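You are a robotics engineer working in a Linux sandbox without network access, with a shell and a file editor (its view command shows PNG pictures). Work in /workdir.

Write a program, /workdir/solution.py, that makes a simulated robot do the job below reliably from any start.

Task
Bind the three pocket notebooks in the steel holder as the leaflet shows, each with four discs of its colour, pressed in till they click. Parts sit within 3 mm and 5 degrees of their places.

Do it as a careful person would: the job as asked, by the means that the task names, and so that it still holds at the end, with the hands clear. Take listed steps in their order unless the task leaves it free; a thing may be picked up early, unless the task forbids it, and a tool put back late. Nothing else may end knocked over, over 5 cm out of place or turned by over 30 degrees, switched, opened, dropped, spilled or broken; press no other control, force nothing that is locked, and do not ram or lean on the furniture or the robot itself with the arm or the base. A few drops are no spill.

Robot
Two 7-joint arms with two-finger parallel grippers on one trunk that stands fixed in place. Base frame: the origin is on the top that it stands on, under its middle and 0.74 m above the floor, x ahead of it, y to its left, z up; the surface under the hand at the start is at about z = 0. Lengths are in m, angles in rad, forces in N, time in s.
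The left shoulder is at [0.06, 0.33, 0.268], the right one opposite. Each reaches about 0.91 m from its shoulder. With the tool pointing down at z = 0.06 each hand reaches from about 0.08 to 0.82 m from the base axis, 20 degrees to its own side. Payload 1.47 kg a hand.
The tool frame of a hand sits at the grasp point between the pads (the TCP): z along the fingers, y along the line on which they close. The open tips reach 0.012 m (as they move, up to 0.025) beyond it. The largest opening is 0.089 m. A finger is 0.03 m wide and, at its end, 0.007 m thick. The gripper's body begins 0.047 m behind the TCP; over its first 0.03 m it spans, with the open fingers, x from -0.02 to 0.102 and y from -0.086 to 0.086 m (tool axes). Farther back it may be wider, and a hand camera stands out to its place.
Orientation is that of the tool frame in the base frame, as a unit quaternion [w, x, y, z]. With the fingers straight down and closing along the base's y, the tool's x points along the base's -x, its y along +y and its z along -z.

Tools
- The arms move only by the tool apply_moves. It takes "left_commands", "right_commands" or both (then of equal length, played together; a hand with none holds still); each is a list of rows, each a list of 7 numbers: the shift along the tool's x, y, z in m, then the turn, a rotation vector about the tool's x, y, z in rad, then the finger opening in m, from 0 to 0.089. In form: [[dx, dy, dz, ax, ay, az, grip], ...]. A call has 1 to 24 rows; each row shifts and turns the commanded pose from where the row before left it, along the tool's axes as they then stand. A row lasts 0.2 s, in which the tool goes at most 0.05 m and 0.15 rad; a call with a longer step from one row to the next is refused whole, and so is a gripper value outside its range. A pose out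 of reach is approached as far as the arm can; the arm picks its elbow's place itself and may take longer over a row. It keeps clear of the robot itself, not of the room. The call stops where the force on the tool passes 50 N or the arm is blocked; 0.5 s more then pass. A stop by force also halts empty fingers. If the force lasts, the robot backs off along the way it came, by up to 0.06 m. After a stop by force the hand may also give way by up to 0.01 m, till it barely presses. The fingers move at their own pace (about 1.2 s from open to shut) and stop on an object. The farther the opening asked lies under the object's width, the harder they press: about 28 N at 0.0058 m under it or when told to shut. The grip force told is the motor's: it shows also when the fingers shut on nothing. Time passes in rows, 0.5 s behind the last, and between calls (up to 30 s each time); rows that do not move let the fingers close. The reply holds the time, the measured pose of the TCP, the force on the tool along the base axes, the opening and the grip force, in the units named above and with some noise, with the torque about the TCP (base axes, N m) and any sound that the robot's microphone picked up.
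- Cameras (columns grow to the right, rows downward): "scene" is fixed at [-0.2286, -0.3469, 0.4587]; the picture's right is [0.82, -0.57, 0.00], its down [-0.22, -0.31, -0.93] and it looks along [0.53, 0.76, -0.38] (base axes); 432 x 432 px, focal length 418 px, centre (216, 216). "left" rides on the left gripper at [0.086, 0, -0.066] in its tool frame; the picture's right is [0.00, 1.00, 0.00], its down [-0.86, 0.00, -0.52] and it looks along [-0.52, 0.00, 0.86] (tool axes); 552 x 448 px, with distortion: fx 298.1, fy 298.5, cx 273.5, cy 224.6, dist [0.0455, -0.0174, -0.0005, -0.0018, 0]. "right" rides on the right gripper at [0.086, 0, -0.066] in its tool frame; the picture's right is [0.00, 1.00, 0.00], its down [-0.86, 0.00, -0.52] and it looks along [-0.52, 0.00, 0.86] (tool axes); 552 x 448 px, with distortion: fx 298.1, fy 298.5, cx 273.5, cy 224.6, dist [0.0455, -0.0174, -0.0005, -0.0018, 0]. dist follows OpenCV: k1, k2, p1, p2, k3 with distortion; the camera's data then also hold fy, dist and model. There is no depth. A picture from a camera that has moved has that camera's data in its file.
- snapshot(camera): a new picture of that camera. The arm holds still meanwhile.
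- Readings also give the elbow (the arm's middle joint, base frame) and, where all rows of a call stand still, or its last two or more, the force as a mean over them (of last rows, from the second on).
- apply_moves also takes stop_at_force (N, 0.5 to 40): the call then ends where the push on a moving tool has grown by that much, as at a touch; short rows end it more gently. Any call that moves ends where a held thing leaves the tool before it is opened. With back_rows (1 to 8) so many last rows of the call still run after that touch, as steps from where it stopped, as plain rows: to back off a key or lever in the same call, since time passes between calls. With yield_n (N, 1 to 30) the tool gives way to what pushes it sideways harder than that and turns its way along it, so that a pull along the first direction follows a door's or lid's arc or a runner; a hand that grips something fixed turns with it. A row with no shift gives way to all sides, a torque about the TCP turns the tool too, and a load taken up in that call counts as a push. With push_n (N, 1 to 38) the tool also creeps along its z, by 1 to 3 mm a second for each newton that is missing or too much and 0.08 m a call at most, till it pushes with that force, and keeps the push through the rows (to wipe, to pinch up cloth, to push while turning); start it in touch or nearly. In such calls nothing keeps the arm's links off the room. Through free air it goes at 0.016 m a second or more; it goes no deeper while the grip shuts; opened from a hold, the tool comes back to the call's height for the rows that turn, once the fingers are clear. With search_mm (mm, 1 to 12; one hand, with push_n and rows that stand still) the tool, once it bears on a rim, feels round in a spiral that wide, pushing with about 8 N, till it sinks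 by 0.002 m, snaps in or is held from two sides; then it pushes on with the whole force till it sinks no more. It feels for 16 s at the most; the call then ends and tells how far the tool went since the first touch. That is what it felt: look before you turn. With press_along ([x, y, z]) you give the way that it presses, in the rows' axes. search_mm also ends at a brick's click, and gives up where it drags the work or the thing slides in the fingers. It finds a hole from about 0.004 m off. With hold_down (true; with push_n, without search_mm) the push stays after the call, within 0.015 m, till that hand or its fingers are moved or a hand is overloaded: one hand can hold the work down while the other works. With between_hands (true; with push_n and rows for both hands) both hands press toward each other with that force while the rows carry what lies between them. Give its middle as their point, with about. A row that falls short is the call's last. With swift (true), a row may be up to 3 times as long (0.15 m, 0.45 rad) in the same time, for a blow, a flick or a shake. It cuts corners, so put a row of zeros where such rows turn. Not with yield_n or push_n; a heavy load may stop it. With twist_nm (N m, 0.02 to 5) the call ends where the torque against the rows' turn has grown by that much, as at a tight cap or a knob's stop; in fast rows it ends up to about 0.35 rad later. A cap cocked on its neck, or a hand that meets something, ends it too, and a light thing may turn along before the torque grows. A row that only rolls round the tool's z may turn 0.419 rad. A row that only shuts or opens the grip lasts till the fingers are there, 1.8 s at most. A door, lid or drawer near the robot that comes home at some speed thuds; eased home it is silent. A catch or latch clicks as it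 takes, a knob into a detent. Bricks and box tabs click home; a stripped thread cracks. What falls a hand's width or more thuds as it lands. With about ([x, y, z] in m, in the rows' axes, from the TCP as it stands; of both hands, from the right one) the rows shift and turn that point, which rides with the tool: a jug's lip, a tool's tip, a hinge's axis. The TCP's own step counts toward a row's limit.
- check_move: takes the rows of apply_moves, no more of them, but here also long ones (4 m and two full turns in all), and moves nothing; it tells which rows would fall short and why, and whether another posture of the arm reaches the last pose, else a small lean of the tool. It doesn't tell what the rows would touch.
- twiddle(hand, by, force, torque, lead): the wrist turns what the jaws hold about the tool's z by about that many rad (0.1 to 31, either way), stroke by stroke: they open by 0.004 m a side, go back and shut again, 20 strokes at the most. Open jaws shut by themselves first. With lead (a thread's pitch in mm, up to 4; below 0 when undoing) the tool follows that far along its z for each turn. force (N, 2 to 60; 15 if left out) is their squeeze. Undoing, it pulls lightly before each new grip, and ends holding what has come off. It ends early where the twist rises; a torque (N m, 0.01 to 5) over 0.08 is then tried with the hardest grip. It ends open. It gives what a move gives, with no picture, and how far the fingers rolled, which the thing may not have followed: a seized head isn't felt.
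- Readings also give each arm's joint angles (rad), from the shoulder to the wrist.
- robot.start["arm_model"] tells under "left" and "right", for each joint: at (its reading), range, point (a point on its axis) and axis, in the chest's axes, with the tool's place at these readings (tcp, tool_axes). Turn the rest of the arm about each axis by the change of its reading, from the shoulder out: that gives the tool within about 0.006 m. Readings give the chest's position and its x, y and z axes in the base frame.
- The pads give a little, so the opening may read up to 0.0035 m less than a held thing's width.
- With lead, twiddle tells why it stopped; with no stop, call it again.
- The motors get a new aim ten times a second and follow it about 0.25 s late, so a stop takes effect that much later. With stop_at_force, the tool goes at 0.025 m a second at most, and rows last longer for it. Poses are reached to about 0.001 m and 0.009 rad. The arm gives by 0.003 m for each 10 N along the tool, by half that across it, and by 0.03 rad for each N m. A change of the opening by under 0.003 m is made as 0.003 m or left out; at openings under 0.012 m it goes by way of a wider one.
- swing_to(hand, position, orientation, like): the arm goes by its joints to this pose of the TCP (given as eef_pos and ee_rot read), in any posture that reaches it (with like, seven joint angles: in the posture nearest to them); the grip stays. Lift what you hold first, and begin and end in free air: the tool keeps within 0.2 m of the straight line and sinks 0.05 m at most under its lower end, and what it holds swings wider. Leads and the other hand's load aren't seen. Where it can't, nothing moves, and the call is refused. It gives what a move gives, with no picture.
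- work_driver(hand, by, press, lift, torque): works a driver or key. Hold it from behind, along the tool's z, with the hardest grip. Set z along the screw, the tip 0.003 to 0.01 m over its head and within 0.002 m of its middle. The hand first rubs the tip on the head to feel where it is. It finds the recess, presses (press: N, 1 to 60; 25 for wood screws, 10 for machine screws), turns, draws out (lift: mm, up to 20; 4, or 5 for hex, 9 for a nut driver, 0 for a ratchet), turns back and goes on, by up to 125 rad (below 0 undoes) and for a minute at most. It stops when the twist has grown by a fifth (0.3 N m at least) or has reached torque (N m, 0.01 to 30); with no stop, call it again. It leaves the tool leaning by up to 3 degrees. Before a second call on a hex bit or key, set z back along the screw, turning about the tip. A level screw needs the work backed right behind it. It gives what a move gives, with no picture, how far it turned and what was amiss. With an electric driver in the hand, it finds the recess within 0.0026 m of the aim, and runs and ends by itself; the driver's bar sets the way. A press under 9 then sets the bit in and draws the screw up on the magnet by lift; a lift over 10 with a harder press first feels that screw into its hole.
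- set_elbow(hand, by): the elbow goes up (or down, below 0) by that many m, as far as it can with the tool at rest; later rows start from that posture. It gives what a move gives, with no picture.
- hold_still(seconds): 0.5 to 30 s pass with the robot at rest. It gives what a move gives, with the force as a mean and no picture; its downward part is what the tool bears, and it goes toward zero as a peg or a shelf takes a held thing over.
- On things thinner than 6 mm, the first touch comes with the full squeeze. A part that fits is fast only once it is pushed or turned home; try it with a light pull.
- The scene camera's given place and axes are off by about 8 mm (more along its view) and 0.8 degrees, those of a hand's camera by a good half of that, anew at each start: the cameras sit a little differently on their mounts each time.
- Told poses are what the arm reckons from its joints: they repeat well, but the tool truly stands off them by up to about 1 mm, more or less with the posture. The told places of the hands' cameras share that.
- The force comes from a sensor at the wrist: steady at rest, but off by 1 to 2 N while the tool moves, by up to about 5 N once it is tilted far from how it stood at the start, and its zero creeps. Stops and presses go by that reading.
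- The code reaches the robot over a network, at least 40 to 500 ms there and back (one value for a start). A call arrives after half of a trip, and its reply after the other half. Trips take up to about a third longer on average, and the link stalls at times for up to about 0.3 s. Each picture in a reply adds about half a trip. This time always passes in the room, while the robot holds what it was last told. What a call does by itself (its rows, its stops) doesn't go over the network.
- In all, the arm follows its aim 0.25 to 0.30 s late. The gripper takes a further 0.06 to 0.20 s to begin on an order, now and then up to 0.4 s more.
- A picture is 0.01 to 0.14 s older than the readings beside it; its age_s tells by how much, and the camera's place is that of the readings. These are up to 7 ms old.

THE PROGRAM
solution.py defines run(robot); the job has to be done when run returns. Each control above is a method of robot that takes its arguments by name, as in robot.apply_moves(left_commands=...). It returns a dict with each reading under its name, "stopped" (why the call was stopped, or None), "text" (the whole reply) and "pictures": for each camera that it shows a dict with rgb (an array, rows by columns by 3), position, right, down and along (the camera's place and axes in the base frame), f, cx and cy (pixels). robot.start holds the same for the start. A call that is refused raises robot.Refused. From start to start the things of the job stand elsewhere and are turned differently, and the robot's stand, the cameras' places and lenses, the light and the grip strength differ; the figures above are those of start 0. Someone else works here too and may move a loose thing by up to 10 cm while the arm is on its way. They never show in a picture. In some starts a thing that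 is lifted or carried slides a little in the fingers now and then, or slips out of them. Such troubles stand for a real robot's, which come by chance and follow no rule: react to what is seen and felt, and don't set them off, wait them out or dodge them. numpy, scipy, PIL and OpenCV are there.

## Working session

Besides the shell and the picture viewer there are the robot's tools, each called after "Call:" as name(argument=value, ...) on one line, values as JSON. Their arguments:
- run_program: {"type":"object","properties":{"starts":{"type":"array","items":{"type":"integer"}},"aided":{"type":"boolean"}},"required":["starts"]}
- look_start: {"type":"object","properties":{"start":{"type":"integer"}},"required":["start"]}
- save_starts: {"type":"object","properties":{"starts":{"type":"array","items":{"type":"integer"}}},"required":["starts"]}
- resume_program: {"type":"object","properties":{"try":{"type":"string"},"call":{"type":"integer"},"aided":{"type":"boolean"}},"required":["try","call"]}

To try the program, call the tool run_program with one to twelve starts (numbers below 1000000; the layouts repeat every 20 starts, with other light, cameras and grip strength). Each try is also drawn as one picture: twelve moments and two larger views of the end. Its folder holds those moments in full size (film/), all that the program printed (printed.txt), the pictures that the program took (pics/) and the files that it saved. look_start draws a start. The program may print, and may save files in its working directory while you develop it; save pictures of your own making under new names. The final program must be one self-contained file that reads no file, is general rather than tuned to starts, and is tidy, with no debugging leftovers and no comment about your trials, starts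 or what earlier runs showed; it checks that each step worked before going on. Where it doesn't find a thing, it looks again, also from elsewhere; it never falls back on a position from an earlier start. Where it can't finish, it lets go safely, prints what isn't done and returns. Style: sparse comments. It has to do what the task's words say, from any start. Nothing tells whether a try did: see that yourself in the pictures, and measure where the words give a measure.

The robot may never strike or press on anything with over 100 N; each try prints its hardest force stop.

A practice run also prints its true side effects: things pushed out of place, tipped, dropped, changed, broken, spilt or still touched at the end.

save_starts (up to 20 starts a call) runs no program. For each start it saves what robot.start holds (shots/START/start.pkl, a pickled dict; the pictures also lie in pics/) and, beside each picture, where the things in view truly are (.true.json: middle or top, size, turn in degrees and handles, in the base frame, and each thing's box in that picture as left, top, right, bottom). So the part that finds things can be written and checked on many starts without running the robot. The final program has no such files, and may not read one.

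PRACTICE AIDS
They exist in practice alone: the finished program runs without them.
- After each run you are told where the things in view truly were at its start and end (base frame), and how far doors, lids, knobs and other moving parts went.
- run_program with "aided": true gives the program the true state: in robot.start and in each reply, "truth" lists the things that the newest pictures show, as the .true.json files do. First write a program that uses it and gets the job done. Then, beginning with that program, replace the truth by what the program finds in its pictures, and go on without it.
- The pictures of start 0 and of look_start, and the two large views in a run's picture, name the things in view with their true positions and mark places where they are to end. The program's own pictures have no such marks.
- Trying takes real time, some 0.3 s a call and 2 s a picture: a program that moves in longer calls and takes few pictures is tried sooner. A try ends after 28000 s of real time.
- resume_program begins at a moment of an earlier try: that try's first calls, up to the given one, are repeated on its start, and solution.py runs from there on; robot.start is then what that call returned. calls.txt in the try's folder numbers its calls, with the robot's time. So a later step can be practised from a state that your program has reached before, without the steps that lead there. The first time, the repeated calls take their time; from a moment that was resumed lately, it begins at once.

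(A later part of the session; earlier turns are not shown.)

```bash
cd /workdir/dev; cat p4_table.py
```

```text
# ---------------------------------------------------------------- the table

Way = namedtuple('Way', 'cost arm posture pose opening')


def cheapest(ways):
    return sorted(filter(None, ways), key=lambda way: way[0])


def solid(pose, half_x, half_y, top):
    return inverse(frame((*pose[:2, 3], 0), turn(2, heading(pose)))), np.array([half_x, half_y, top])


class Table:
    """Knows where the things are, and how the hands get among them."""

    def __init__(self, robot):
        self.robot, self.state = robot, robot.start
        self.random = np.random.default_rng(0)
        self.arms = [Arm(self, name) for name in HANDS]
        hands = [arm.pose[1, 3] for arm in self.arms]
        self.room = [min(-0.5, min(hands) - 0.2), max(0.5, max(hands) + 0.2)]
        self.middle, self.back = np.mean(hands), 0.41
        self.holder, self.tray, self.rack = None, None, []
        self.racked, self.seats, self.standing, self.fitted = {}, {}, set(), set()
        self.overviews, self.vacant, self.bare, self.lost_at = [], [], [], None
        self.clicks = self.attempt = 0

    def call(self, tool, **arguments):
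        reply = getattr(self.robot, tool)(**arguments)
        if 'clock' in reply:
            self.state = reply
        self.clicks += any(sound in str(reply.get('heard')) for sound in ('snap', 'click'))
        return reply

    def pocket(self, colour):
        return self.holder @ shift(POCKETS[colour], 0, HELD_TOP)

    def slot(self, colour, number):
        return self.pocket(colour) @ shift(0, SLOTS[number], DISC_SEATED)

    def seat(self, number):
        return self.tray @ frame(TRAY_SEATS[number])

    def is_vacant(self, pose):
        return any(length((pose - empty)[:3, 3]) < 0.007 for empty in self.vacant)

    def placed(self):
        """The corners of each part that is in the holder."""
        return ([carry(self.pocket(colour), BOOK_CORNERS) for colour in self.standing] +
                [carry(self.slot(*place), DISC_CORNERS) for place in self.fitted])

    # -------- room to move

    def leaflet_foot(self, y):
        """How far back the table is known to be free of the leaflets."""
        spans = [(pose[0, 3] + size, pose[1, 3], 0.1) for pose, size in
                 [(self.tray, 0.105)] + [(book, 0.04) for book in self.racked.values()] if pose is not None]
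        foot = np.full(np.shape(y), self.back)
        for x, middle, half in spans + self.bare:
            foot = np.maximum(foot, x - (abs(y - middle) - half).clip(0))
        return foot

    def note_bare(self, views, place, size):
        """Records the farthest strip of bare table that is seen behind a fallen part."""
        for x in np.arange(min(place[0] + 0.08, self.back + 0.19), self.back, -0.005):
            strip = box([x], place[1] + np.linspace(-0.08, 0.08, 17), [0])
            green = np.max([look_up(view.free * view.kinds['green'], view.project(strip)) for view in views], axis=0)
            if ((green > 0.5) | (length((strip - place)[:, :2]) < size / 2 + 0.004)).all():
                self.bare.append((x, place[1], 0.06))
                return

    def solids(self):
        things = [solid(self.holder, 9, 9, 0), solid(self.holder, *PLATE_HALF, PLATE_TOP),
                  solid(self.tray, *TRAY_HALF, TRAY_TOP)]
        things += [solid(self.tray @ shift(i * TRAY_PITCH), 0.0175, TRAY_HALF[1], BAR_TOP) for i in (-1, 0, 1)]
        things += [solid(self.pocket(colour), 0.011, 0.058, RIM_TOP) for colour in COLOURS]
        things += [solid(groove, 0.011, 0.058, RACK_TOP) for groove in self.rack]
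        things += [solid(book, *BOOK_HALF, book[2, 3])
                   for book in (*self.racked.values(), *map(self.pocket, self.standing))]
        discs = [self.seat(i) for i in self.seats] + [self.slot(*place) for place in self.fitted]
        return things + [solid(disc, 0.012, DISC_HALF, disc[2, 3] + DISC_RADIUS) for disc in discs]

    def gap(self, T, opening):
        balls = hand_balls(opening)
        return min((length((abs(carry(into @ T, balls[:, :3])) - half).clip(0)) - balls[:, 3]).min()
                   for into, half in self.solids())

    def way(self, arm, T, opening, rise):
        """How an arm comes down to a pose from above, if it can."""
        gap = self.gap(T, opening)
        if gap < 0.002:
            return None
        cost, postures = arm.plan([shift(z=rise) @ T, T], arm.joints)
        if not np.isfinite(cost):
            return None
        return Way(cost + 1.5 * np.arccos(min(-T[2, 2], 1)) + 400 * max(0.005 - gap, 0), arm, postures[0], T, opening)

    def approach(self, ways):
        for way in cheapest(ways)[:6]:
            with suppress(NoWay):
                way.arm.travel(way.posture)
                if way.arm.reaches(way.pose):
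                    return way
            dbg('shunned', way.arm.name, way.pose[:3, 3], way.posture, way.arm.clearance(way.posture))  #dev
            way.arm.shunned.append(way.posture)
        raise NoWay('no arm gets there')

    # -------- looking

    def look_at(self, point, distance, arms=None, slant=0.1, dislike=lambda yaw: 0):
        """A picture with the point in the part of the view that the fingers leave free."""
        options = []
        for arm, yaw, extra in itertools.product(arms or self.arms, np.arange(16) * np.pi / 8, (0, 0.2, -0.2)):
            axes = downward(yaw, 0.3 - slant - extra)
            eye = point + distance * turn(2, yaw) @ turn(1, -slant - extra) @ Z
            cost, q = arm.plan([frame(eye - axes @ arm.mount[:3, 3], axes)], arm.joints)
            if np.isfinite(cost) and arm.clearance(q)[0] > 0.012 and arm.lowest(q)[0] > CRUISE:
                options.append((cost + 2 * abs(extra) + dislike(yaw), arm, q[0]))
        for _, arm, q in cheapest(options)[:8]:
            with suppress(NoWay):
                arm.travel(q)
                arm.set_grip(OPEN)
                return arm.look()
        raise NoWay('no camera gets there')

    def circle(self, point, distance, arms=None, slant=0.1, dislike=lambda yaw: 0):
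        """Pictures of a point, each from another side."""
        yaws = []
        for _ in range(4):
            view = self.look_at(point, distance, arms, slant, lambda yaw: dislike(yaw) + sum(
                2 * max(np.cos(yaw - used) + 0.2, 0) ** 2 for used in yaws))
            yaws.append(heading(view.tool) + np.pi)
            yield view

    def scan(self, places):
        """The overviews that are still good, then new ones of these places."""
        yield from list(self.overviews)
        for x, y in places:
            try:
                view = self.look_at(np.array([x, np.clip(y, self.room[0] + 0.1, self.room[1] - 0.1), 0]), 0.4)
            except NoWay:
                continue
            self.overviews.append(view)
            yield view

    def beside_holder(self, side):
        return self.holder[:2, 3] + [1, side] * np.array(
            [(-0.04, 0.22), (-0.12, 0.2), (0, 0.35), (0.05, 0.2), (-0.12, 0.33), (-0.12, 0), (0, -0.25)])

    def survey_holder(self):
        for arm in self.arms:
            share = calibrate(arm, [arm.look()])[1]  #dev
            dbg('fingers', share, arm.camera_error)  #dev
            #rel calibrate(arm, [arm.look()])
        for view in self.scan([(0.29, self.middle + y) for y in (0.08, -0.15, 0.3, -0.35, 0, 0.2, -0.25)]):
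            holder, score = find_holder(view)
            dbg('find_holder', holder[:2, 3], score)  #dev
            if score > 0.6:
                self.holder, self.back = holder, holder[0, 3] + 0.11
                self.room = [min(self.room[0], holder[1, 3] - 0.52), max(self.room[1], holder[1, 3] + 0.52)]
                return self.choose_rests()
        raise Trouble('the holder is not found')

    def choose_rests(self):
        for arm in self.arms:
            outward = np.sign(arm.kin.shoulder[1]) * np.arange(0, 1.5, 0.1)
            options = [arm.plan([frame(arm.kin.shoulder + turn(2, a) @ [0.3, 0, 0.06], downward(a + np.pi))])
                       for a in outward]
            arm.rest = cheapest((cost - 0.5 * abs(a), q) for a, (cost, q) in zip(outward, options))[0][1][0]
        for arm in self.arms:
            arm.stays = False

    def survey_discs(self):
        for view in self.scan(self.beside_holder(-1)):
            tray, score = find_tray(view)
            dbg('find_tray', tray[:2, 3], score)  #dev
            if score > 0.78:
                break
        else:
            raise Trouble('the disc tray is not found')
        self.tray, self.seats = tray, {}
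        for view in itertools.islice(self.circle(tray[:3, 3], 0.27), 3):
            closer, score = find_tray(view)
            if score > 0.78:
                self.tray = facing(closer, tray)
            self.seats.update((i, colour) for i, colour in seat_colours(view, self.tray).items()
                              if not self.is_vacant(self.seat(i)))
            dbg('tray', self.tray[:2, 3], score, ''.join(self.seats.get(i, '-')[0] for i in range(12)))  #dev
            if len(self.seats) + len(self.fitted) >= len(TRAY_SEATS):
                break

    def survey_books(self):
        wanted = [colour for colour in COLOURS if colour not in self.standing]
        sightings, books = [], []
        for view in self.scan(self.beside_holder(1)):
            sightings, books = cheapest(sightings + find_books(view)), []
            for _, book in sightings:
                taken = any(overlap(book, other) for other in (*books, *map(self.pocket, self.standing)))
                if not (taken or self.is_vacant(book)):
                    books.append(facing(book, self.holder))
            dbg('books', [b[:2, 3] for b in books])  #dev
            if len(books) >= len(wanted):
                break
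        self.rack = self.rack or books
        self.racked = self.name_books(books, wanted) if books else {}

    def name_books(self, books, colours):
        """Tells the notebooks by their covers; from all sides where one is missing, since it may lean on another."""
        shares, complete = np.zeros((len(books), len(colours))), len(books) == len(colours)
        for view in self.circle(np.mean(books, axis=0)[:3, 3] - 0.02 * Z, 0.26, slant=0.55,
                                dislike=lambda yaw: 4 * np.sin(yaw - heading(books[0])) ** 2):
            shares = np.maximum(shares, [[cover_share(view, book, colour) for colour in colours] for book in books])
            rows, columns = linear_sum_assignment(-shares)
            dbg('votes', shares.ravel())  #dev
            sure = (shares[rows, columns] < 0.6).sum() <= complete
            if sure and complete:
                break
        if not sure:
            raise Trouble('the colours of the notebooks are not seen')
        return {colours[j]: books[i] for i, j in zip(rows, columns)}

    def examine(self, place, colour, form):
        """Looks at a patch of colour from several sides; gives its pose if it has the form of the part."""
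        views, outlines = [], []
        with suppress(NoWay):
            for view in self.circle(place, 0.22 + form.size, slant=0.35):
                view.hide(self.placed())
                views.append(view)
                found = [(length(at - place), planes) for at, planes in patches(view, colour, form.size)]
                outlines += [planes for distance, planes in cheapest(found)[:1] if distance < form.size]
                if len(outlines) >= 3:
                    pose, share = fit_patches(np.array(outlines), place, form)
                    print('stray', colour, pose[:3, 3], 'tilt %.0f share %.2f' % (np.degrees(np.arccos(pose[2, 2])), share), true_near(pose[:3, 3]))  #dev
                    if share > (0.75 if len(outlines) == 3 else 0.62):
                        self.note_bare(self.overviews + views, pose[:3, 3], form.size)
                        dbg('bare', self.leaflet_foot(place[1]), self.back)  #dev
                        return pose
                if len(views) - len(outlines) > 1:
                    break

    def find_stray(self, colour, side, form):
        """Searches the table for a fallen part; gives its pose, z along its upward normal."""
        for arm in self.arms:
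            self.prepare(arm)
        near = self.beside_holder(side)[0] if self.lost_at is None else self.lost_at
        tried = []
        self.overviews.clear()
        for overview in self.scan([near, self.holder[:2, 3], *self.beside_holder(side)]):
            overview.hide(self.placed())
            for _, place in cheapest((length(at[:2] - near), at) for at, _ in patches(overview, colour, form.size)):
                self.note_bare(self.overviews, place, form.size)
                on_table = 0.03 < place[0] < self.leaflet_foot(place[1]) + 0.05
                if on_table and all(length(place - at) > 0.02 for at in tried):
                    tried.append(place)
                    pose = self.examine(place, colour, form)
                    if pose is not None:
                        return pose
        self.vacant.clear()
        raise Trouble(f'a {colour} part is not found')

    def prepare(self, arm):
        """Measures the holder and an arm's camera against each other, from two sides."""
        views = []
        for view in () if arm.calibrated else self.circle(self.holder[:3, 3] + 0.02 * Z, 0.25, [arm]):
            view.hide(self.placed())
            views.append(view)
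            if len(views) > 1:
                holder, share = calibrate(arm, views[-2:], self.holder)
                dbg('calibrated', arm.name, share, arm.camera_error, holder[:3, 3], heading(holder))  #dev
                if share > 0.6:
                    self.holder, arm.calibrated = holder, True
                    break
        if not arm.calibrated:
            raise Trouble('the holder is not seen clearly')
```

```bash
cd /workdir/dev; cat p3_vis.py; cat rec.py
```

```text
# ---------------------------------------------------------------- shapes of the parts
# A notebook's frame: middle of its punched edge, x across the covers, y along the edge, z up.
# A disc's frame: its middle, y along its axle.

BOOK_HALF, BOOK_HEIGHT = np.array([0.0055, 0.0525]), 0.074
BOOK_CORNERS = box(*np.outer(BOOK_HALF, (-1, 1)), (0, -BOOK_HEIGHT))
HUES = {'red': (-0.4, 0.42), 'yellow': (0.42, 1.45), 'blue': (-2.8, -1.3)}
SLOTS = 0.0254 * np.array([-1.5, -0.5, 0.5, 1.5])
RACK_TOP, RACKED_TOP, HELD_TOP = 0.026, 0.086, 0.082
DISC_RADIUS, DISC_HALF, DISC_SEATED = 0.014, 0.0025, 0.0055
DISC_CORNERS = box(*np.outer([DISC_RADIUS, DISC_HALF, DISC_RADIUS], (-1, 1)))
DISC_CROWN = turn(1, np.linspace(-1.4, 1.4, 9)) @ Z * (DISC_RADIUS - DISC_HALF)
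TRAY_HALF, TRAY_TOP, TRAY_PITCH, BAR_TOP = np.array([0.088, 0.075]), 0.012, 0.062, 0.019
TRAY_SEATS = box((-1, 0, 1), (-1.5, -0.5, 0.5, 1.5), [1]) * [TRAY_PITCH, 0.038, TRAY_TOP + DISC_RADIUS]
POCKETS = dict(zip(COLOURS, (-0.065, 0.0, 0.065)))
PLATE_HALF, PLATE_TOP, RIM_TOP = np.array([0.095, 0.077]), 0.0085, 0.038

# A lying part: its width, the error of its outline, and how far it reaches along directions in its own axes.
Form = namedtuple('Form', 'size slack reach')
DISC_FORM = Form(2 * DISC_RADIUS, 0.0007, lambda along: (DISC_RADIUS - DISC_HALF) * length(along[..., :2]) + DISC_HALF)
COVER_FORM = Form(0.12, 0.0025, lambda along: abs(along) @ [0.047, 0.037, 0])


def outline(points, tangents, normals):
    return np.stack(np.broadcast_arrays(points, tangents, normals), axis=1).astype(float)


def segment(a, b, normal, count):
    return outline(np.linspace(a, b, count), unit(np.subtract(b, a)), normal)


def rectangle(middle, half_x, half_y, along_x, along_y):
    sides = []
    for s in (-1, 1):
        for across, along, half, count in ((X * s * half_x, Y, half_y, along_y), (Y * s * half_y, X, half_x, along_x)):
            reach = along * half * (1 - 1 / (count + 0.5))
            sides.append(segment(middle + across - reach, middle + across + reach, unit(across), count))
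    return np.concatenate(sides)


def ring(count):
    angle = np.arange(count) * 2 * np.pi / count
    return np.c_[np.cos(angle), np.sin(angle), np.zeros(count)]


def dots(colour):
    return np.concatenate([outline([POCKETS[colour], y, PLATE_TOP] + 0.006 * ring(12), np.cross(Z, ring(12)), ring(12))
                           for y in (-0.068, 0.068)])


RIMS = np.concatenate([shape for x in POCKETS.values() for s in (-1, 1) for shape in (
    rectangle(np.array([x + s * 0.00968, 0, RIM_TOP]), 0.0012, 0.058, 0, 10),
    rectangle(np.array([x, s * 0.0569, RIM_TOP]), 0.005, 0.0012, 4, 0))])
HOLDER_EDGES = [(RIMS, 'white')] + [(dots(colour), colour) for colour in COLOURS]
PAGE_BLOCKS = np.r_[-BOOK_HALF[1], (SLOTS[:, None] + [-0.0018, 0.0018]).ravel(), BOOK_HALF[1]].reshape(-1, 2)
PAGES = np.concatenate([rectangle(Y * (a + b) / 2, 0.0048, (b - a) / 2, 3, 4) for a, b in PAGE_BLOCKS])
BOOK_EDGES = [(PAGES, 'white')]


def finger_edges(opening):
    tip, sides = tip_reach(opening), []
    for s in (-1, 1):
        def at(x, y, z):
            return np.array([x, s * (opening / 2 + y), tip - z])
        sides += [segment(at(.01625, .00695, .006), at(.01625, .00695, .016), s * Y, 5),
                  segment(at(.0083, .0139, .021), at(.0083, .0139, .036), s * Y, 6),
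                  segment(at(-.0144, 0, .007), at(-.0144, 0, .032), -s * Y, 8),
                  segment(at(-.01, 0, 0), at(.01, 0, 0), -s * Y, 6),
                  segment(at(.01625, .0035, .0012), at(.01625, .0055, .0012), Z, 4)]
    return np.concatenate(sides)


def disc_edges(eye):
    """The silhouette of a disc's rounded rim, seen from a point in its frame."""
    ray = unit(-eye)
    wide = unit(np.cross(ray, Y) + 1e-6 * X)
    narrow = np.cross(ray, wide)
    squash = max(abs(ray[1]), 0.02)
    flat = np.r_[ring(24) * [squash, 1, 0], ring(14)]
    normals = unit(flat[:, :1] * wide + flat[:, 1:2] * narrow)
    points = (DISC_RADIUS - DISC_HALF) * unit(normals * [1, 0, 1]) + DISC_HALF * normals
    return outline(points, np.cross(ray, normals), normals)


# ---------------------------------------------------------------- vision

class View:
    def __init__(self, picture, arm):
        self.arm, self.opening = arm, arm.read('opening')
        axes = np.array([picture['right'], picture['down'], picture['along']], float).T
        self.told = frame(picture['position'], Rotation.from_matrix(axes).as_matrix())
        self.lens = np.array([[picture['f'], 0, picture['cx']], [0, picture.get('fy', picture['f']), picture['cy']],
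                              [0, 0, 1.0]])
        self.distortion = np.array(picture.get('dist', np.zeros(5)), float)
        rgb = np.asarray(picture['rgb'], np.float32)
        r, g, b = np.moveaxis((rgb / 255) ** 2.2, 2, 0)
        self.light = {'white': np.minimum(np.minimum(r, g), b), 'dark': -(r + g + b) / 3, 'wood': r - g,
                      'red': r - 1.8 * g, 'yellow': g - 2 * b, 'blue': (b - r).clip(0)}
        r, g, b = np.moveaxis(cv2.GaussianBlur(rgb, (0, 0), 0.6), 2, 0)
        top, low = np.maximum(np.maximum(r, g), b) + 12, np.minimum(np.minimum(r, g), b)

        def ramp(value, start, full):
            return ((value / top - start) / (full - start)).clip(0, 1)

        self.kinds = {'red': ramp(np.minimum(r - 1.6 * g + 0.6 * b, r - b), 0.22, 0.42),
                      'yellow': ramp(np.minimum(2 * g - r - b, r - b), 0.2, 0.36),
                      'blue': ramp(np.minimum(b - g, b - 1.5 * r + 0.3 * g), 0.15, 0.3),
                      'wood': ramp(np.minimum(3 * (r - g) + 20, r - b), 0.08, 0.25),
                      'green': ramp(g - (r + b) / 2, 0.05, 0.09),
                      'grey': ramp(np.maximum(2.5 * (g - (r + b) / 2), 0.7 * abs(r - b)), 0.26, 0.14),
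                      'pale': np.log(low + 25), 'hue': np.arctan2(np.sqrt(3) * (g - b), 2 * r - g - b)}
        self.tints = {'red': 3.3 * (r - 1.6 * g + 0.6 * b) / (top + 25),
                      'blue': 2.7 * (b - np.maximum(r, g)) / (top + 25),
                      'yellow': 5 * np.minimum(2 * g - r - b, 0.6 * (r - b)) / (top + 25)}
        self.kinds['vivid'] = sum(self.kinds[colour] for colour in COLOURS)
        self.hidden = []
        self.hide()

    @property
    def camera(self):
        return self.told @ nudge(self.arm.camera_error)

    @property
    def tool(self):
        return self.told @ inverse(self.arm.mount)

    def pixels(self, points):
        x, y = np.moveaxis(points[..., :2] / points[..., 2:].clip(1e-3), -1, 0).clip(-1.3, 1.3)
        k1, k2, p1, p2, k3 = self.distortion
        r = x * x + y * y
        gain = 1 + r * (k1 + r * (k2 + r * k3))
        bent = np.stack([x * gain + 2 * p1 * x * y + p2 * (r + 2 * x * x),
                         y * gain + 2 * p2 * x * y + p1 * (r + 2 * y * y)], axis=-1)
        return bent * np.diag(self.lens)[:2] + self.lens[:2, 2]

    def project(self, points):
        return self.pixels(carry(inverse(self.camera), points))

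    def on_plane(self, pixels, z):
        flat = cv2.undistortPoints(np.array(pixels, float).reshape(-1, 1, 2), self.lens, self.distortion)[:, 0]
        camera = self.camera
        rays = np.c_[flat, np.ones(len(flat))] @ camera[:3, :3].T
        return camera[:3, 3] + rays * (z - camera[2, 3]) / np.minimum(rays[:, 2:], -1e-3)

    def hide(self, things=()):
        """Masks what the fingers cover, and the things whose corners are given."""
        self.hidden += things
        to_camera = inverse(self.arm.mount @ nudge(self.arm.camera_error))
        tip, y = tip_reach(self.opening), self.opening / 2
        finger = [box((-.0145, .0164), (y, y + .007), (tip, tip - .04)),
                  box((-.008, .0085), (y + .002, y + .014), (tip - .016, tip - .05)),
                  np.r_[box((-.016, .016), (y + .002, y + .02), (tip - .04,)),
                        box((-.016, .016), (y + .002, y + .052), (-.05,))],
                  box((-.025, .026), (0, .045), (-.052, -.06))]
        covered = [self.pixels(carry(to_camera, shape * [1, s, 1])) for shape in finger for s in (-1, 1)]
        covered += map(self.project, self.hidden)
        self.free = np.pad(np.ones(np.subtract(self.light['dark'].shape, 6), np.float32), 3)
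        for pixels in covered:
            hull = cv2.convexHull(pixels.round().astype(np.int32))
            cv2.fillConvexPoly(self.free, hull, 0)
            cv2.polylines(self.free, [hull], True, 0, 6)

    def sample(self, kind, points):
        """The values of a kind at those of the points that are in sight."""
        pixels = self.project(points)
        return look_up(self.kinds[kind], pixels)[look_up(self.free, pixels) > 0.9]

    def share(self, kind, points):
        values = self.sample(kind, points)
        return values.mean() if len(values) else np.nan

    def edges(self, to_camera, shape, channel, reach):
        """Where the picture shows each point of an outline, searched across the outline."""
        here, ahead, outside = (self.pixels(carry(to_camera, shape[:, 0] + 1e-4 * step))
                                for step in (0, shape[:, 1], shape[:, 2]))
        along = unit(ahead - here)
        across = along[:, ::-1] * [1, -1]
        across *= np.sign(((outside - here) * across).sum(1))[:, None]
        steps = np.arange(-reach - 3, reach + 3.01, 0.25)
        grid = here[:, None, None] + across[:, None, None] * steps[:, None, None] + \
            along[:, None, None] * np.array([[-1.0], [0], [1]])
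        slope = -4 * ndimage.gaussian_filter1d(look_up(self.light[channel], grid).mean(2), 3, order=1)[:, 12:-12]
        level = 0.01 - look_up(self.light['dark'], grid).mean((1, 2))
        steps = steps[12:-12]
        peaks = (slope[:, 1:-1] >= slope[:, :-2]) & (slope[:, 1:-1] > slope[:, 2:])
        best = 1 + (peaks * slope[:, 1:-1] * (1 - 0.5 * (steps[1:-1] / reach) ** 2)).argmax(1)
        a, b, c = (slope[np.arange(len(best)), best + k] for k in (-1, 0, 1))
        offset = steps[best] + 0.125 * ((a - c) / np.minimum(a - 2 * b + c, -1e-9)).clip(-1, 1)
        sight = look_up(np.ones_like(self.free) if channel == 'dark' else self.free, here) > 0.9
        return here + across * offset[:, None], across, sight & (b >= np.maximum(a, c)) & (b > 0.04 * level), sight


def look_up(image, pixels):
    return ndimage.map_coordinates(image, [pixels[..., 1], pixels[..., 0]], order=1)


def fit(tracks, spread, reaches=(8, 4, 2)):
    """Fits outlines to pictures. A track is (view, outline, channel, function: unknowns -> frame in the camera).

    Gives the unknowns, the share of the points in sight that lie on an edge, and their number."""
    spread = np.array(spread, float)
    x = np.zeros(len(spread))
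    for reach in reaches:
        found = [view.edges(place(x * spread), shape, channel, reach) for view, shape, channel, place in tracks]

        def errors(x):
            return np.concatenate([((view.pixels(carry(place(x * spread), shape[ok, 0])) - at[ok]) * across[ok]).sum(1)
                                   for (view, shape, _, place), (at, across, ok, _) in zip(tracks, found)])

        def cost(x):
            e = errors(x) / (0.2 * reach)
            return np.r_[np.sign(e) * np.sqrt(np.log1p(e * e)), x]

        x = least_squares(cost, x, max_nfev=15, xtol=1e-4, ftol=1e-4).x
    good = (abs(errors(x)) < 1.2).sum()
    return x * spread, good / max(sum(sight.sum() for *_, sight in found), 1), good


def refine(view, pose, shapes, spread, reaches=(8, 4, 2)):
    """Corrects a pose by a shift and turn in its own axes; zeros in spread stay fixed."""
    free = np.eye(6)[np.nonzero(spread)]
    seen = inverse(view.camera) @ pose
    tracks = [(view, shape, channel, lambda x: seen @ nudge(x @ free)) for shape, channel in shapes]
    x, share, count = fit(tracks, free @ spread, reaches)
    return pose @ nudge(x @ free), share if count >= 8 else 0.0


def best_fit(fits):
    return max(fits, key=lambda found: found[1])


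def search(view, pattern, yaws, count, apart=0.03):
    """The best level poses of a pattern of (kind, points, weight) in a picture."""
    cell, pad = 0.0025, 56
    xs, ys = np.arange(0.0, 0.56, cell), view.camera[1, 3] + np.arange(-0.36, 0.36, cell)
    layers = []
    for kind, points, weight in pattern:
        pixels = view.project(np.stack(np.meshgrid(xs, ys, points[0, 2], indexing='ij'), -1)[:, :, 0])
        sight = look_up(view.free, pixels) > 0.9
        values = cv2.GaussianBlur(look_up(view.kinds[kind], pixels), (0, 0), 0.7) * weight
        unseen = np.percentile(values[sight], 20) if sight.any() else 0
        layers.append(np.pad(np.where(sight, values, unseen), pad, constant_values=unseen) / len(points))
    best, best_yaw = np.full((len(xs), len(ys)), -np.inf, np.float32), np.zeros((len(xs), len(ys)))
    for yaw in yaws:
        score = np.zeros_like(best)
        for layer, (_, points, _) in zip(layers, pattern):
            for i, j, _ in (pad + points @ turn(2, yaw).T / cell).round().astype(int):
                score += layer[i:i + len(xs), j:j + len(ys)]
        best_yaw[score > best] = yaw
        best = np.maximum(best, score)
    for _ in range(count):
        i, j = np.unravel_index(best.argmax(), best.shape)
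        best[np.hypot(xs[:, None] - xs[i], ys - ys[j]) < apart] = -np.inf
        yield frame((xs[i], ys[j], 0), turn(2, best_yaw[i, j]))


LEVEL = np.array([0.01, 0.01, 0, 0, 0, 0.1])
HALF_TURN = np.radians(np.arange(-90, 90, 4))


def calibrate(arm, views, holder=None):
    """Finds how the camera truly sits, from the open fingers and, if given, from the holder."""
    mount = arm.mount
    if holder is None:
        shape = finger_edges(views[0].opening)
        steps = np.arange(-0.0105, 0.011, 0.0015)
        shifts = box(steps, steps, 2 * steps)
        inside, outside = (carry(inverse(mount), shape[:, 0] + s * 0.0012 * shape[:, 2]) - shifts[:, None]
                           for s in (-1, 1))
        contrast = sum((look_up(view.kinds['pale'], view.pixels(outside)) -
                        look_up(view.kinds['pale'], view.pixels(inside))).clip(-0.3, 0.3).mean(1) for view in views)
        arm.camera_error = np.r_[shifts[contrast.argmax()], 0, 0, 0]
    guess = arm.camera_error * [1, 1, 1, 0, 0, 0]
    tracks = [(view, finger_edges(view.opening), 'dark', lambda x: inverse(mount @ nudge(guess + x[:6])))
              for view in views]
    if holder is not None:
        tracks += [(view, shape, channel, lambda x, told=view.told:
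                    inverse(told @ nudge(guess + x[:6])) @ holder @ shift(*x[6:8]) @ spin(2, x[8]))
                   for view in views for shape, channel in HOLDER_EDGES]
    x, share, _ = fit(tracks, [.005, .005, .008, .004, .004, .004, .01, .01, .05], (8, 5, 3, 2))
    arm.camera_error = guess + x[:6]
    for view in views:
        view.hide()
    return (None if holder is None else holder @ shift(*x[6:8]) @ spin(2, x[8])), share


def find_holder(view):
    pattern = [(colour, box([x], (-0.068, 0.068), [PLATE_TOP]), 0.5) for colour, x in POCKETS.items()]
    pattern += [('grey', box((-.088, -.04, -.025, .025, .04, .088), np.linspace(-.07, .07, 5), [PLATE_TOP]), 2)]
    found = [refine(view, pose, HOLDER_EDGES, LEVEL, (5, 3, 2))
             for pose in search(view, pattern, np.r_[HALF_TURN, HALF_TURN + np.pi], 3, 0.01)]
    pose, share = best_fit(found)
    whole = len(view.sample('grey', carry(pose, RIMS[:, 0]))) / len(RIMS)
    return pose, share * whole


def find_tray(view):
    middle = Z * TRAY_TOP
    pattern = [('wood', rectangle(middle, *(TRAY_HALF - 0.005), 8, 8)[:, 0], 1),
               ('wood', rectangle(middle, *(TRAY_HALF + 0.007), 8, 8)[:, 0], -1),
               ('wood', box((-TRAY_PITCH / 2, TRAY_PITCH / 2), np.linspace(-0.06, 0.06, 5), [TRAY_TOP]), 0.3),
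               ('vivid', TRAY_SEATS + 0.005 * Z, 0.3)]
    shapes = [(rectangle(middle, *TRAY_HALF, 14, 14), 'wood')]
    found = []
    for pose in search(view, pattern, HALF_TURN, 2, 0.08):
        pose, _ = refine(view, pose, shapes, LEVEL, (6, 3))
        score = sum(weight * view.sample(kind, carry(pose, points)).sum() / len(points)
                    for kind, points, weight in pattern[:3])
        found.append((pose, score / 1.3))
    return best_fit(found)


def seat_colours(view, tray):
    """The colours of the discs that stand in the tray, by seat."""
    shares = np.nan_to_num([[view.share(colour, carry(tray, seat + DISC_CROWN)) for colour in COLOURS]
                            for seat in TRAY_SEATS])
    return {i: COLOURS[share.argmax()] for i, share in enumerate(shares) if share.max() > 0.22}


def in_slot(view, slot, colour):
    """Judges by the far half of the rim, which has no cover behind it."""
    near_side = carry(inverse(slot), view.camera[:3, 3])[0]
    return view.share(colour, carry(slot, DISC_CROWN[DISC_CROWN[:, 0] * near_side <= 0])) > 0.35


def find_disc(view, pose, colour, reach):
    """The level shift of a pose at which a disc's silhouette best covers its colour, and how well it does."""
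    steps = np.linspace(-reach, reach, 49)
    shifts = box(steps, steps, [0]) @ pose[:3, :3]
    shape = disc_edges(carry(inverse(pose), view.camera[:3, 3]))
    pixels = view.project(carry(pose, shifts[:, None, None] + shape[:, 0] + [[[-1e-3]], [[1e-3]]] * shape[:, 2]))
    without_glints = cv2.morphologyEx(view.tints[colour], cv2.MORPH_CLOSE, None, iterations=4)
    inside, outside = np.moveaxis(look_up(without_glints, pixels), 1, 0)
    score = np.tanh(1.5 * (inside - outside)).mean(1)
    weight = np.exp(30 * (score - score.max()))
    return pose @ frame(weight @ shifts / weight.sum()), score.max()


def cover_share(view, book, colour):
    """How much of a standing notebook's cover is seen to have the hue of this colour."""
    eye = carry(inverse(book), view.camera[:3, 3])
    face = box([np.sign(eye[0]) * BOOK_HALF[0]], (-.035, -.022, .022, .035), (-.018, -.026, -.034))
    hues = view.sample('hue', carry(book, face))
    low, high = HUES[colour]
    return ((low < hues) & (hues < high)).sum() / len(face) * (abs(unit(eye)[0]) > 0.15)


def find_books(view):
    """The standing notebooks in a picture, each with its misfit; one may come more than once."""
    along, top = np.linspace(-0.047, 0.047, 12), [RACKED_TOP]
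    pattern = [('pale', box((-0.002, 0.002), along, top), 1),
               ('pale', np.r_[box((-0.009, 0.009), along, top), box([0], (-.06, -.057, .057, .06), top)], -1)]
    found = []
    for pose, y in itertools.product(search(view, pattern, HALF_TURN, 8, 0.04), (0, -.008, .008, -.022, .022)):
        book, share = refine(view, pose @ shift(0, y, RACKED_TOP), BOOK_EDGES, LEVEL, (5, 3, 2))
        found.append((1 - share * len(view.sample('pale', carry(book, PAGES[:, 0]))) / len(PAGES), book))
    dbg('fits', np.array([1 - m for m, b in cheapest(found) if m < 0.28]).round(2))  #dev
    return [(misfit, book) for misfit, book in found if misfit < 0.2]


def overlap(book, other):
    return (abs(carry(inverse(book), other[:3, 3])) < [0.02, 0.08, 0.03]).all()


def trace_book(view, expected, spread, slides):
    """A notebook's pose from close by. It counts as far slid, or as tilted, only where that fits clearly better."""
    def trace(guesses, free):
        return best_fit(refine(view, guess, BOOK_EDGES, free, (16, 10, 5, 2)) for guess in guesses)

    plain = trace([expected], spread)
    if plain[1] > 0.8:
        return plain
    slid = trace([expected @ frame(slide) for slide in slides], spread)
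    tilts = [shift(y=y) @ spin(0, tilt) for y in (0, -0.008, 0.008) for tilt in (0, -0.15, 0.15)]
    tilted = trace(np.r_[expected @ tilts, slid[0] @ tilts], np.maximum(spread, [0, 0, 0.01, 0.1, 0, 0]))
    dbg('trace', plain[1], slid[1], tilted[1])  #dev
    chance = (1 + len(view.sample('pale', carry(expected, PAGES[:, 0])))) ** -0.5
    return (plain, slid, tilted)[np.argmax([plain[1], slid[1] - chance, tilted[1] - 1.3 * chance])]


def patches(view, colour, size):
    """For each patch of a colour about that wide: its place near the table, and the planes of sight that touch it."""
    tint, least = view.tints[colour], {'red': 0.75, 'yellow': 1.0, 'blue': 0.33}[colour]
    high, low = cv2.dilate(tint, None, iterations=3), cv2.erode(tint, None, iterations=3)
    over = np.where(high * view.free > least, tint - np.minimum((high + low) / 2, 1.3 * least), -1)
    fine = cv2.resize(over, None, fx=3, fy=3)
    eye = view.camera[:3, 3]
    for contour in cv2.findContours(np.uint8(fine > 0), cv2.RETR_EXTERNAL, cv2.CHAIN_APPROX_SIMPLE)[0]:
        hull = view.on_plane((cv2.convexHull(contour) - 1) / 3, 0.015)
        middle, radius = cv2.minEnclosingCircle(np.float32(hull[:, :2]))
        if 0.7 < 2 * radius / size < 1.35:
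            planes = unit(np.cross(hull[(hull @ ring(40).T).argmax(0)] - eye, np.cross(Z, ring(40))))
            yield np.array([*middle, 0.015]), np.c_[planes, planes @ eye]


def fit_patches(planes, place, form):
    """The pose, z along its upward normal, at which a flat part touches most planes, and their share."""
    normals, distances = planes[..., :3], planes[..., 3]

    def errors(x):
        pose, fringe, view_offsets = nudge(x), x[6], 0.0007 * x[7:].reshape(-1, 1, 2)
        gaps = normals @ pose[:3, 3] - distances + form.reach(normals @ pose[:3, :3])
        return ((gaps + (normals[..., :2] * view_offsets).sum(2)) / form.slack + fringe).ravel()

    def cost(x):
        return np.r_[2 * errors(x), x[3:5], x[6], np.repeat(0.3 * x[7:], 20)]

    rest = np.zeros(1 + 2 * len(planes))
    turns = np.r_[np.outer(np.arange(-2, 2) * np.pi / 4, Z), 1.1 * ring(6)]
    fits = [least_squares(cost, np.r_[place, start, rest], loss='cauchy', max_nfev=60,
                          x_scale=np.r_[1, 1, 1, 50, 50, 50, rest + 1000]) for start in turns]
    x = min(fits, key=lambda f: f.cost).x
    pose = nudge(x)
    return pose if pose[2, 2] > 0 else pose @ spin(0, np.pi), (abs(errors(x)) < 1).mean() * (-1.1 < x[6] < 2.2)


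def notched(view, image, pose):
    """How clearly an image dips at each of the four slots, along a frame's y axis or close by it."""
    steps = np.linspace(-0.007, 0.007, 15)
    points = box([0], steps, steps)[:, None, None] + np.add.outer(SLOTS, (0, -0.005, 0.005))[..., None] * Y
    values = look_up(image, view.project(carry(pose, points)))
    return np.sort(values[..., 1:].min(2) - values[..., 0])[:, :2].mean(1).max()


def book_under(view, cover, colour):
    """The pose of the notebook under a cover. Its punched edge is the one with notches, or else the upper one."""
    books = [cover @ frame((0, s * BOOK_HEIGHT / 2, -BOOK_HALF[0]), np.c_[Z, s * X, s * Y]) for s in (1, -1)]
    scores = [notched(view, view.tints[colour], book @ shift(BOOK_HALF[0], 0, -0.006)) + 0.5 * book[2, 2] ** 3
              for book in books]
    dbg('notched', scores)  #dev
    return books[np.argmax(scores)]



import pickle as _pk, time as _tm
import builtins as _bi
_trace = []
def print(*a):
    _trace.append(' '.join(map(str, a)))
    if not _trace[-1].startswith(' '): _bi.print(*a)
def dbg(*a): print('   ', *a)
_truth = []
def true_near(p, r=0.015):
    return [(t['name'][:4], t['centre'], t.get('yaw'), t.get('tilt')) for t in _truth if 'centre' in t and np.linalg.norm(np.subtract(t['centre'], p)) < r]
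def odd_things():
    ok = {'bind': (.026, .088, .087), 'pock': (.049, .045)}
    return [(t['name'][:4], t['centre'], t.get('yaw'), t.get('tilt')) for t in _truth if 'centre' in t and t['name'][:4] in ok and min(abs(t['centre'][2] - z) for z in ok[t['name'][:4]]) > .0015]
class _Rec:
    def __init__(s, r):
        s._r = r; s.start = r.start; s.Refused = r.Refused; s.log = [('start', {}, r.start)]; s.last = r.start; s.n = 0
    def __getattr__(s, name):
        def call(**k):
            t = _tm.time(); s.n += 1
            try: r = getattr(s._r, name)(**k)
            except s.Refused as e:
                print('  #%d %s REFUSED %s %s' % (s.n, name, e, k)); s.log.append((name, k, str(e))); raise
            s.log.append((name, k, r)); _truth[:] = r.get('truth') or _truth
            h = k.get('hand') or ('left' if 'left_commands' in k else 'right')
            if 'clock' in r:
                extra = {a: b for a, b in r.items() if not a.startswith(('left', 'right', 'chest', 'clock', 'text', 'truth', 'pictures', 'arm_model', 'stopped in', 'head')) and b}
                if 'stopped' in extra: extra['stopped'] = extra['stopped'].split(';')[0].replace('the force on the tool changed by as much as was asked', 'touch')
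                print('  #%d %s %s t%.0f' % (s.n, name[:5], h[0], r['clock']), len(k.get(h + '_commands', [])), {a: b for a, b in k.items() if a not in (h + '_commands', 'hand', 'position', 'orientation', 'like')} or '',
                      r[h + '_eef_pos'], 'F', r[h + '_force'], 'op', r[h + '_opening'], r[h + '_finger_force'],
                      ('q %s dq %.2f' % (np.round(r[h + '_joint angles'], 2).tolist(), abs(np.array(r[h + '_joint angles']) - k['like']).max()) if 'like' in k else ''), extra or '')
            else: print('  #%d %s %s' % (s.n, name, k.get('camera', r['text'])))
            return r
        return call
_run = run
def run(robot):
    r = _Rec(robot)
    np.set_printoptions(precision=4, suppress=True, linewidth=200)
    try: _run(r)
    finally:
        open('trace.txt', 'w').write('\n'.join(_trace) + '\n')
        _pk.dump([(n, k, {**x, 'pictures': {c: {a: b for a, b in p.items() if a != 'rgb'} for c, p in x['pictures'].items()}} if isinstance(x, dict) else x) for n, k, x in r.log], open('log.pkl', 'wb'))
```

```bash
cd /workdir/runs; for s in 1 5 6 8 10 11; do echo == $s; grep -n -A1 'setback' 051_start$s/trace.txt | cut -c1-330 | head -8; grep 'fallen \[' 051_start$s/trace.txt | head -2 | cut -c1-250; done; ls 051_start1 051_start1/film
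```

```text
== 1
40:setback: DROP
41-   at stand_book ('red',) #26 [('pock', [0.31, 0.563, 0.038], -62.0, 72)]
--
108:setback: no hand gets at the fallen red notebook
109-   at stand_book ('red',) #69 [('pock', [0.31, 0.563, 0.038], -62.0, 72)]
--
166:setback: no hand gets at the fallen red notebook
167-   at stand_book ('red',) #103 [('pock', [0.31, 0.563, 0.038], -62.0, 72)]
fallen [0.3106 0.5619 0.0375] [-0.8158 -0.4161  0.4017] [('pock', [0.31, 0.563, 0.038], -62.0, 72)] #69
fallen [0.311  0.5621 0.0368] [-0.8164 -0.4215  0.3948] [('pock', [0.31, 0.563, 0.038], -62.0, 72)] #103
== 5
41:setback: DROP
42-   at stand_book ('red',) #28 [('pock', [0.268, 0.257, 0.039], -74.0, 72)]
--
117:setback: no hand gets at the fallen red notebook
118-   at stand_book ('red',) #79 [('pock', [0.268, 0.257, 0.039], -74.0, 72)]
--
177:setback: no hand gets at the fallen red notebook
178-   at stand_book ('red',) #115 [('pock', [0.268, 0.257, 0.039], -74.0, 72)]
fallen [0.2703 0.2568 0.0373] [-0.8757 -0.2551  0.4099] [('pock', [0.268, 0.257, 0.039], -74.0, 72)] #79
fallen [0.2707 0.2568 0.0367] [-0.8853 -0.2619  0.3843] [('pock', [0.268, 0.257, 0.039], -74.0, 72)] #115
== 6
38:setback: DROP
39-   at stand_book ('red',) #26 []
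--
90:setback: DROP
91-   at stand_book ('yellow',) #66 [('pock', [0.432, 0.27, 0.019], -84.0, 112)]
--
159:setback: no hand gets at the fallen yellow notebook
160-   at stand_book ('yellow',) #110 [('pock', [0.432, 0.27, 0.019], -84.0, 112)]
fallen [0.4327 0.2709 0.0192] [ 0.93    0.0784 -0.3591] [('pock', [0.432, 0.27, 0.019], -84.0, 112)] #110
fallen [0.4324 0.2706 0.0196] [ 0.9264  0.0793 -0.3681] [('pock', [0.432, 0.27, 0.019], -84.0, 112)] #144
== 8
41:setback: DROP
42-   at stand_book ('red',) #28 [('pock', [0.36, 0.464, 0.039], -103.0, 71)]
--
133:setback: no hand gets at the fallen red notebook
134-   at stand_book ('red',) #95 [('pock', [0.36, 0.464, 0.039], -103.0, 71)]
--
203:setback: no hand gets at the fallen red notebook
204-   at stand_book ('red',) #141 [('pock', [0.36, 0.464, 0.039], -103.0, 71)]
fallen [0.36   0.4651 0.0378] [ 0.9033 -0.2263  0.3645] [('pock', [0.36, 0.464, 0.039], -103.0, 71)] #95
fallen [0.3601 0.4652 0.0372] [ 0.9028 -0.2293  0.3639] [('pock', [0.36, 0.464, 0.039], -103.0, 71)] #141
== 10
42:setback: DROP
43-   at stand_book ('red',) #28 [('pock', [0.339, 0.461, 0.038], -65.0, 72)]
--
112:setback: no hand gets at the fallen red notebook
113-   at stand_book ('red',) #73 [('pock', [0.339, 0.461, 0.038], -65.0, 72)]
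--
172:setback: no hand gets at the fallen red notebook
173-   at stand_book ('red',) #109 [('pock', [0.339, 0.461, 0.038], -65.0, 72)]
fallen [0.3391 0.4606 0.0364] [-0.8281 -0.388   0.4047] [('pock', [0.339, 0.461, 0.038], -65.0, 72)] #73
fallen [0.3388 0.4604 0.0379] [-0.8307 -0.3812  0.4057] [('pock', [0.339, 0.461, 0.038], -65.0, 72)] #109
== 11
38:setback: DROP
39-   at stand_book ('red',) #26 [('pock', [0.343, 0.528, 0.039], -120.0, 72)]
--
109:setback: no hand gets at the fallen red notebook
110-   at stand_book ('red',) #72 [('pock', [0.343, 0.528, 0.039], -120.0, 72)]
--
177:setback: no hand gets at the fallen red notebook
178-   at stand_book ('red',) #116 [('pock', [0.343, 0.528, 0.039], -120.0, 72)]
fallen [0.3423 0.5294 0.0374] [ 0.8001 -0.4809  0.3586] [('pock', [0.343, 0.528, 0.039], -120.0, 72)] #72
fallen [0.3425 0.529  0.037 ] [ 0.7977 -0.4609  0.3889] [('pock', [0.343, 0.528, 0.039], -120.0, 72)] #116
051_start1:
calls.txt
film
film.png
log.pkl
pics
printed.txt
solution.py
trace.txt

051_start1/film:
00_0s.png
01_19s.png
02_46s.png
03_64s.png
04_86s.png
05_106s.png
06_141s.png
07_169s.png
08_203s.png
09_241s.png
10_302s.png
11_356s.png
```

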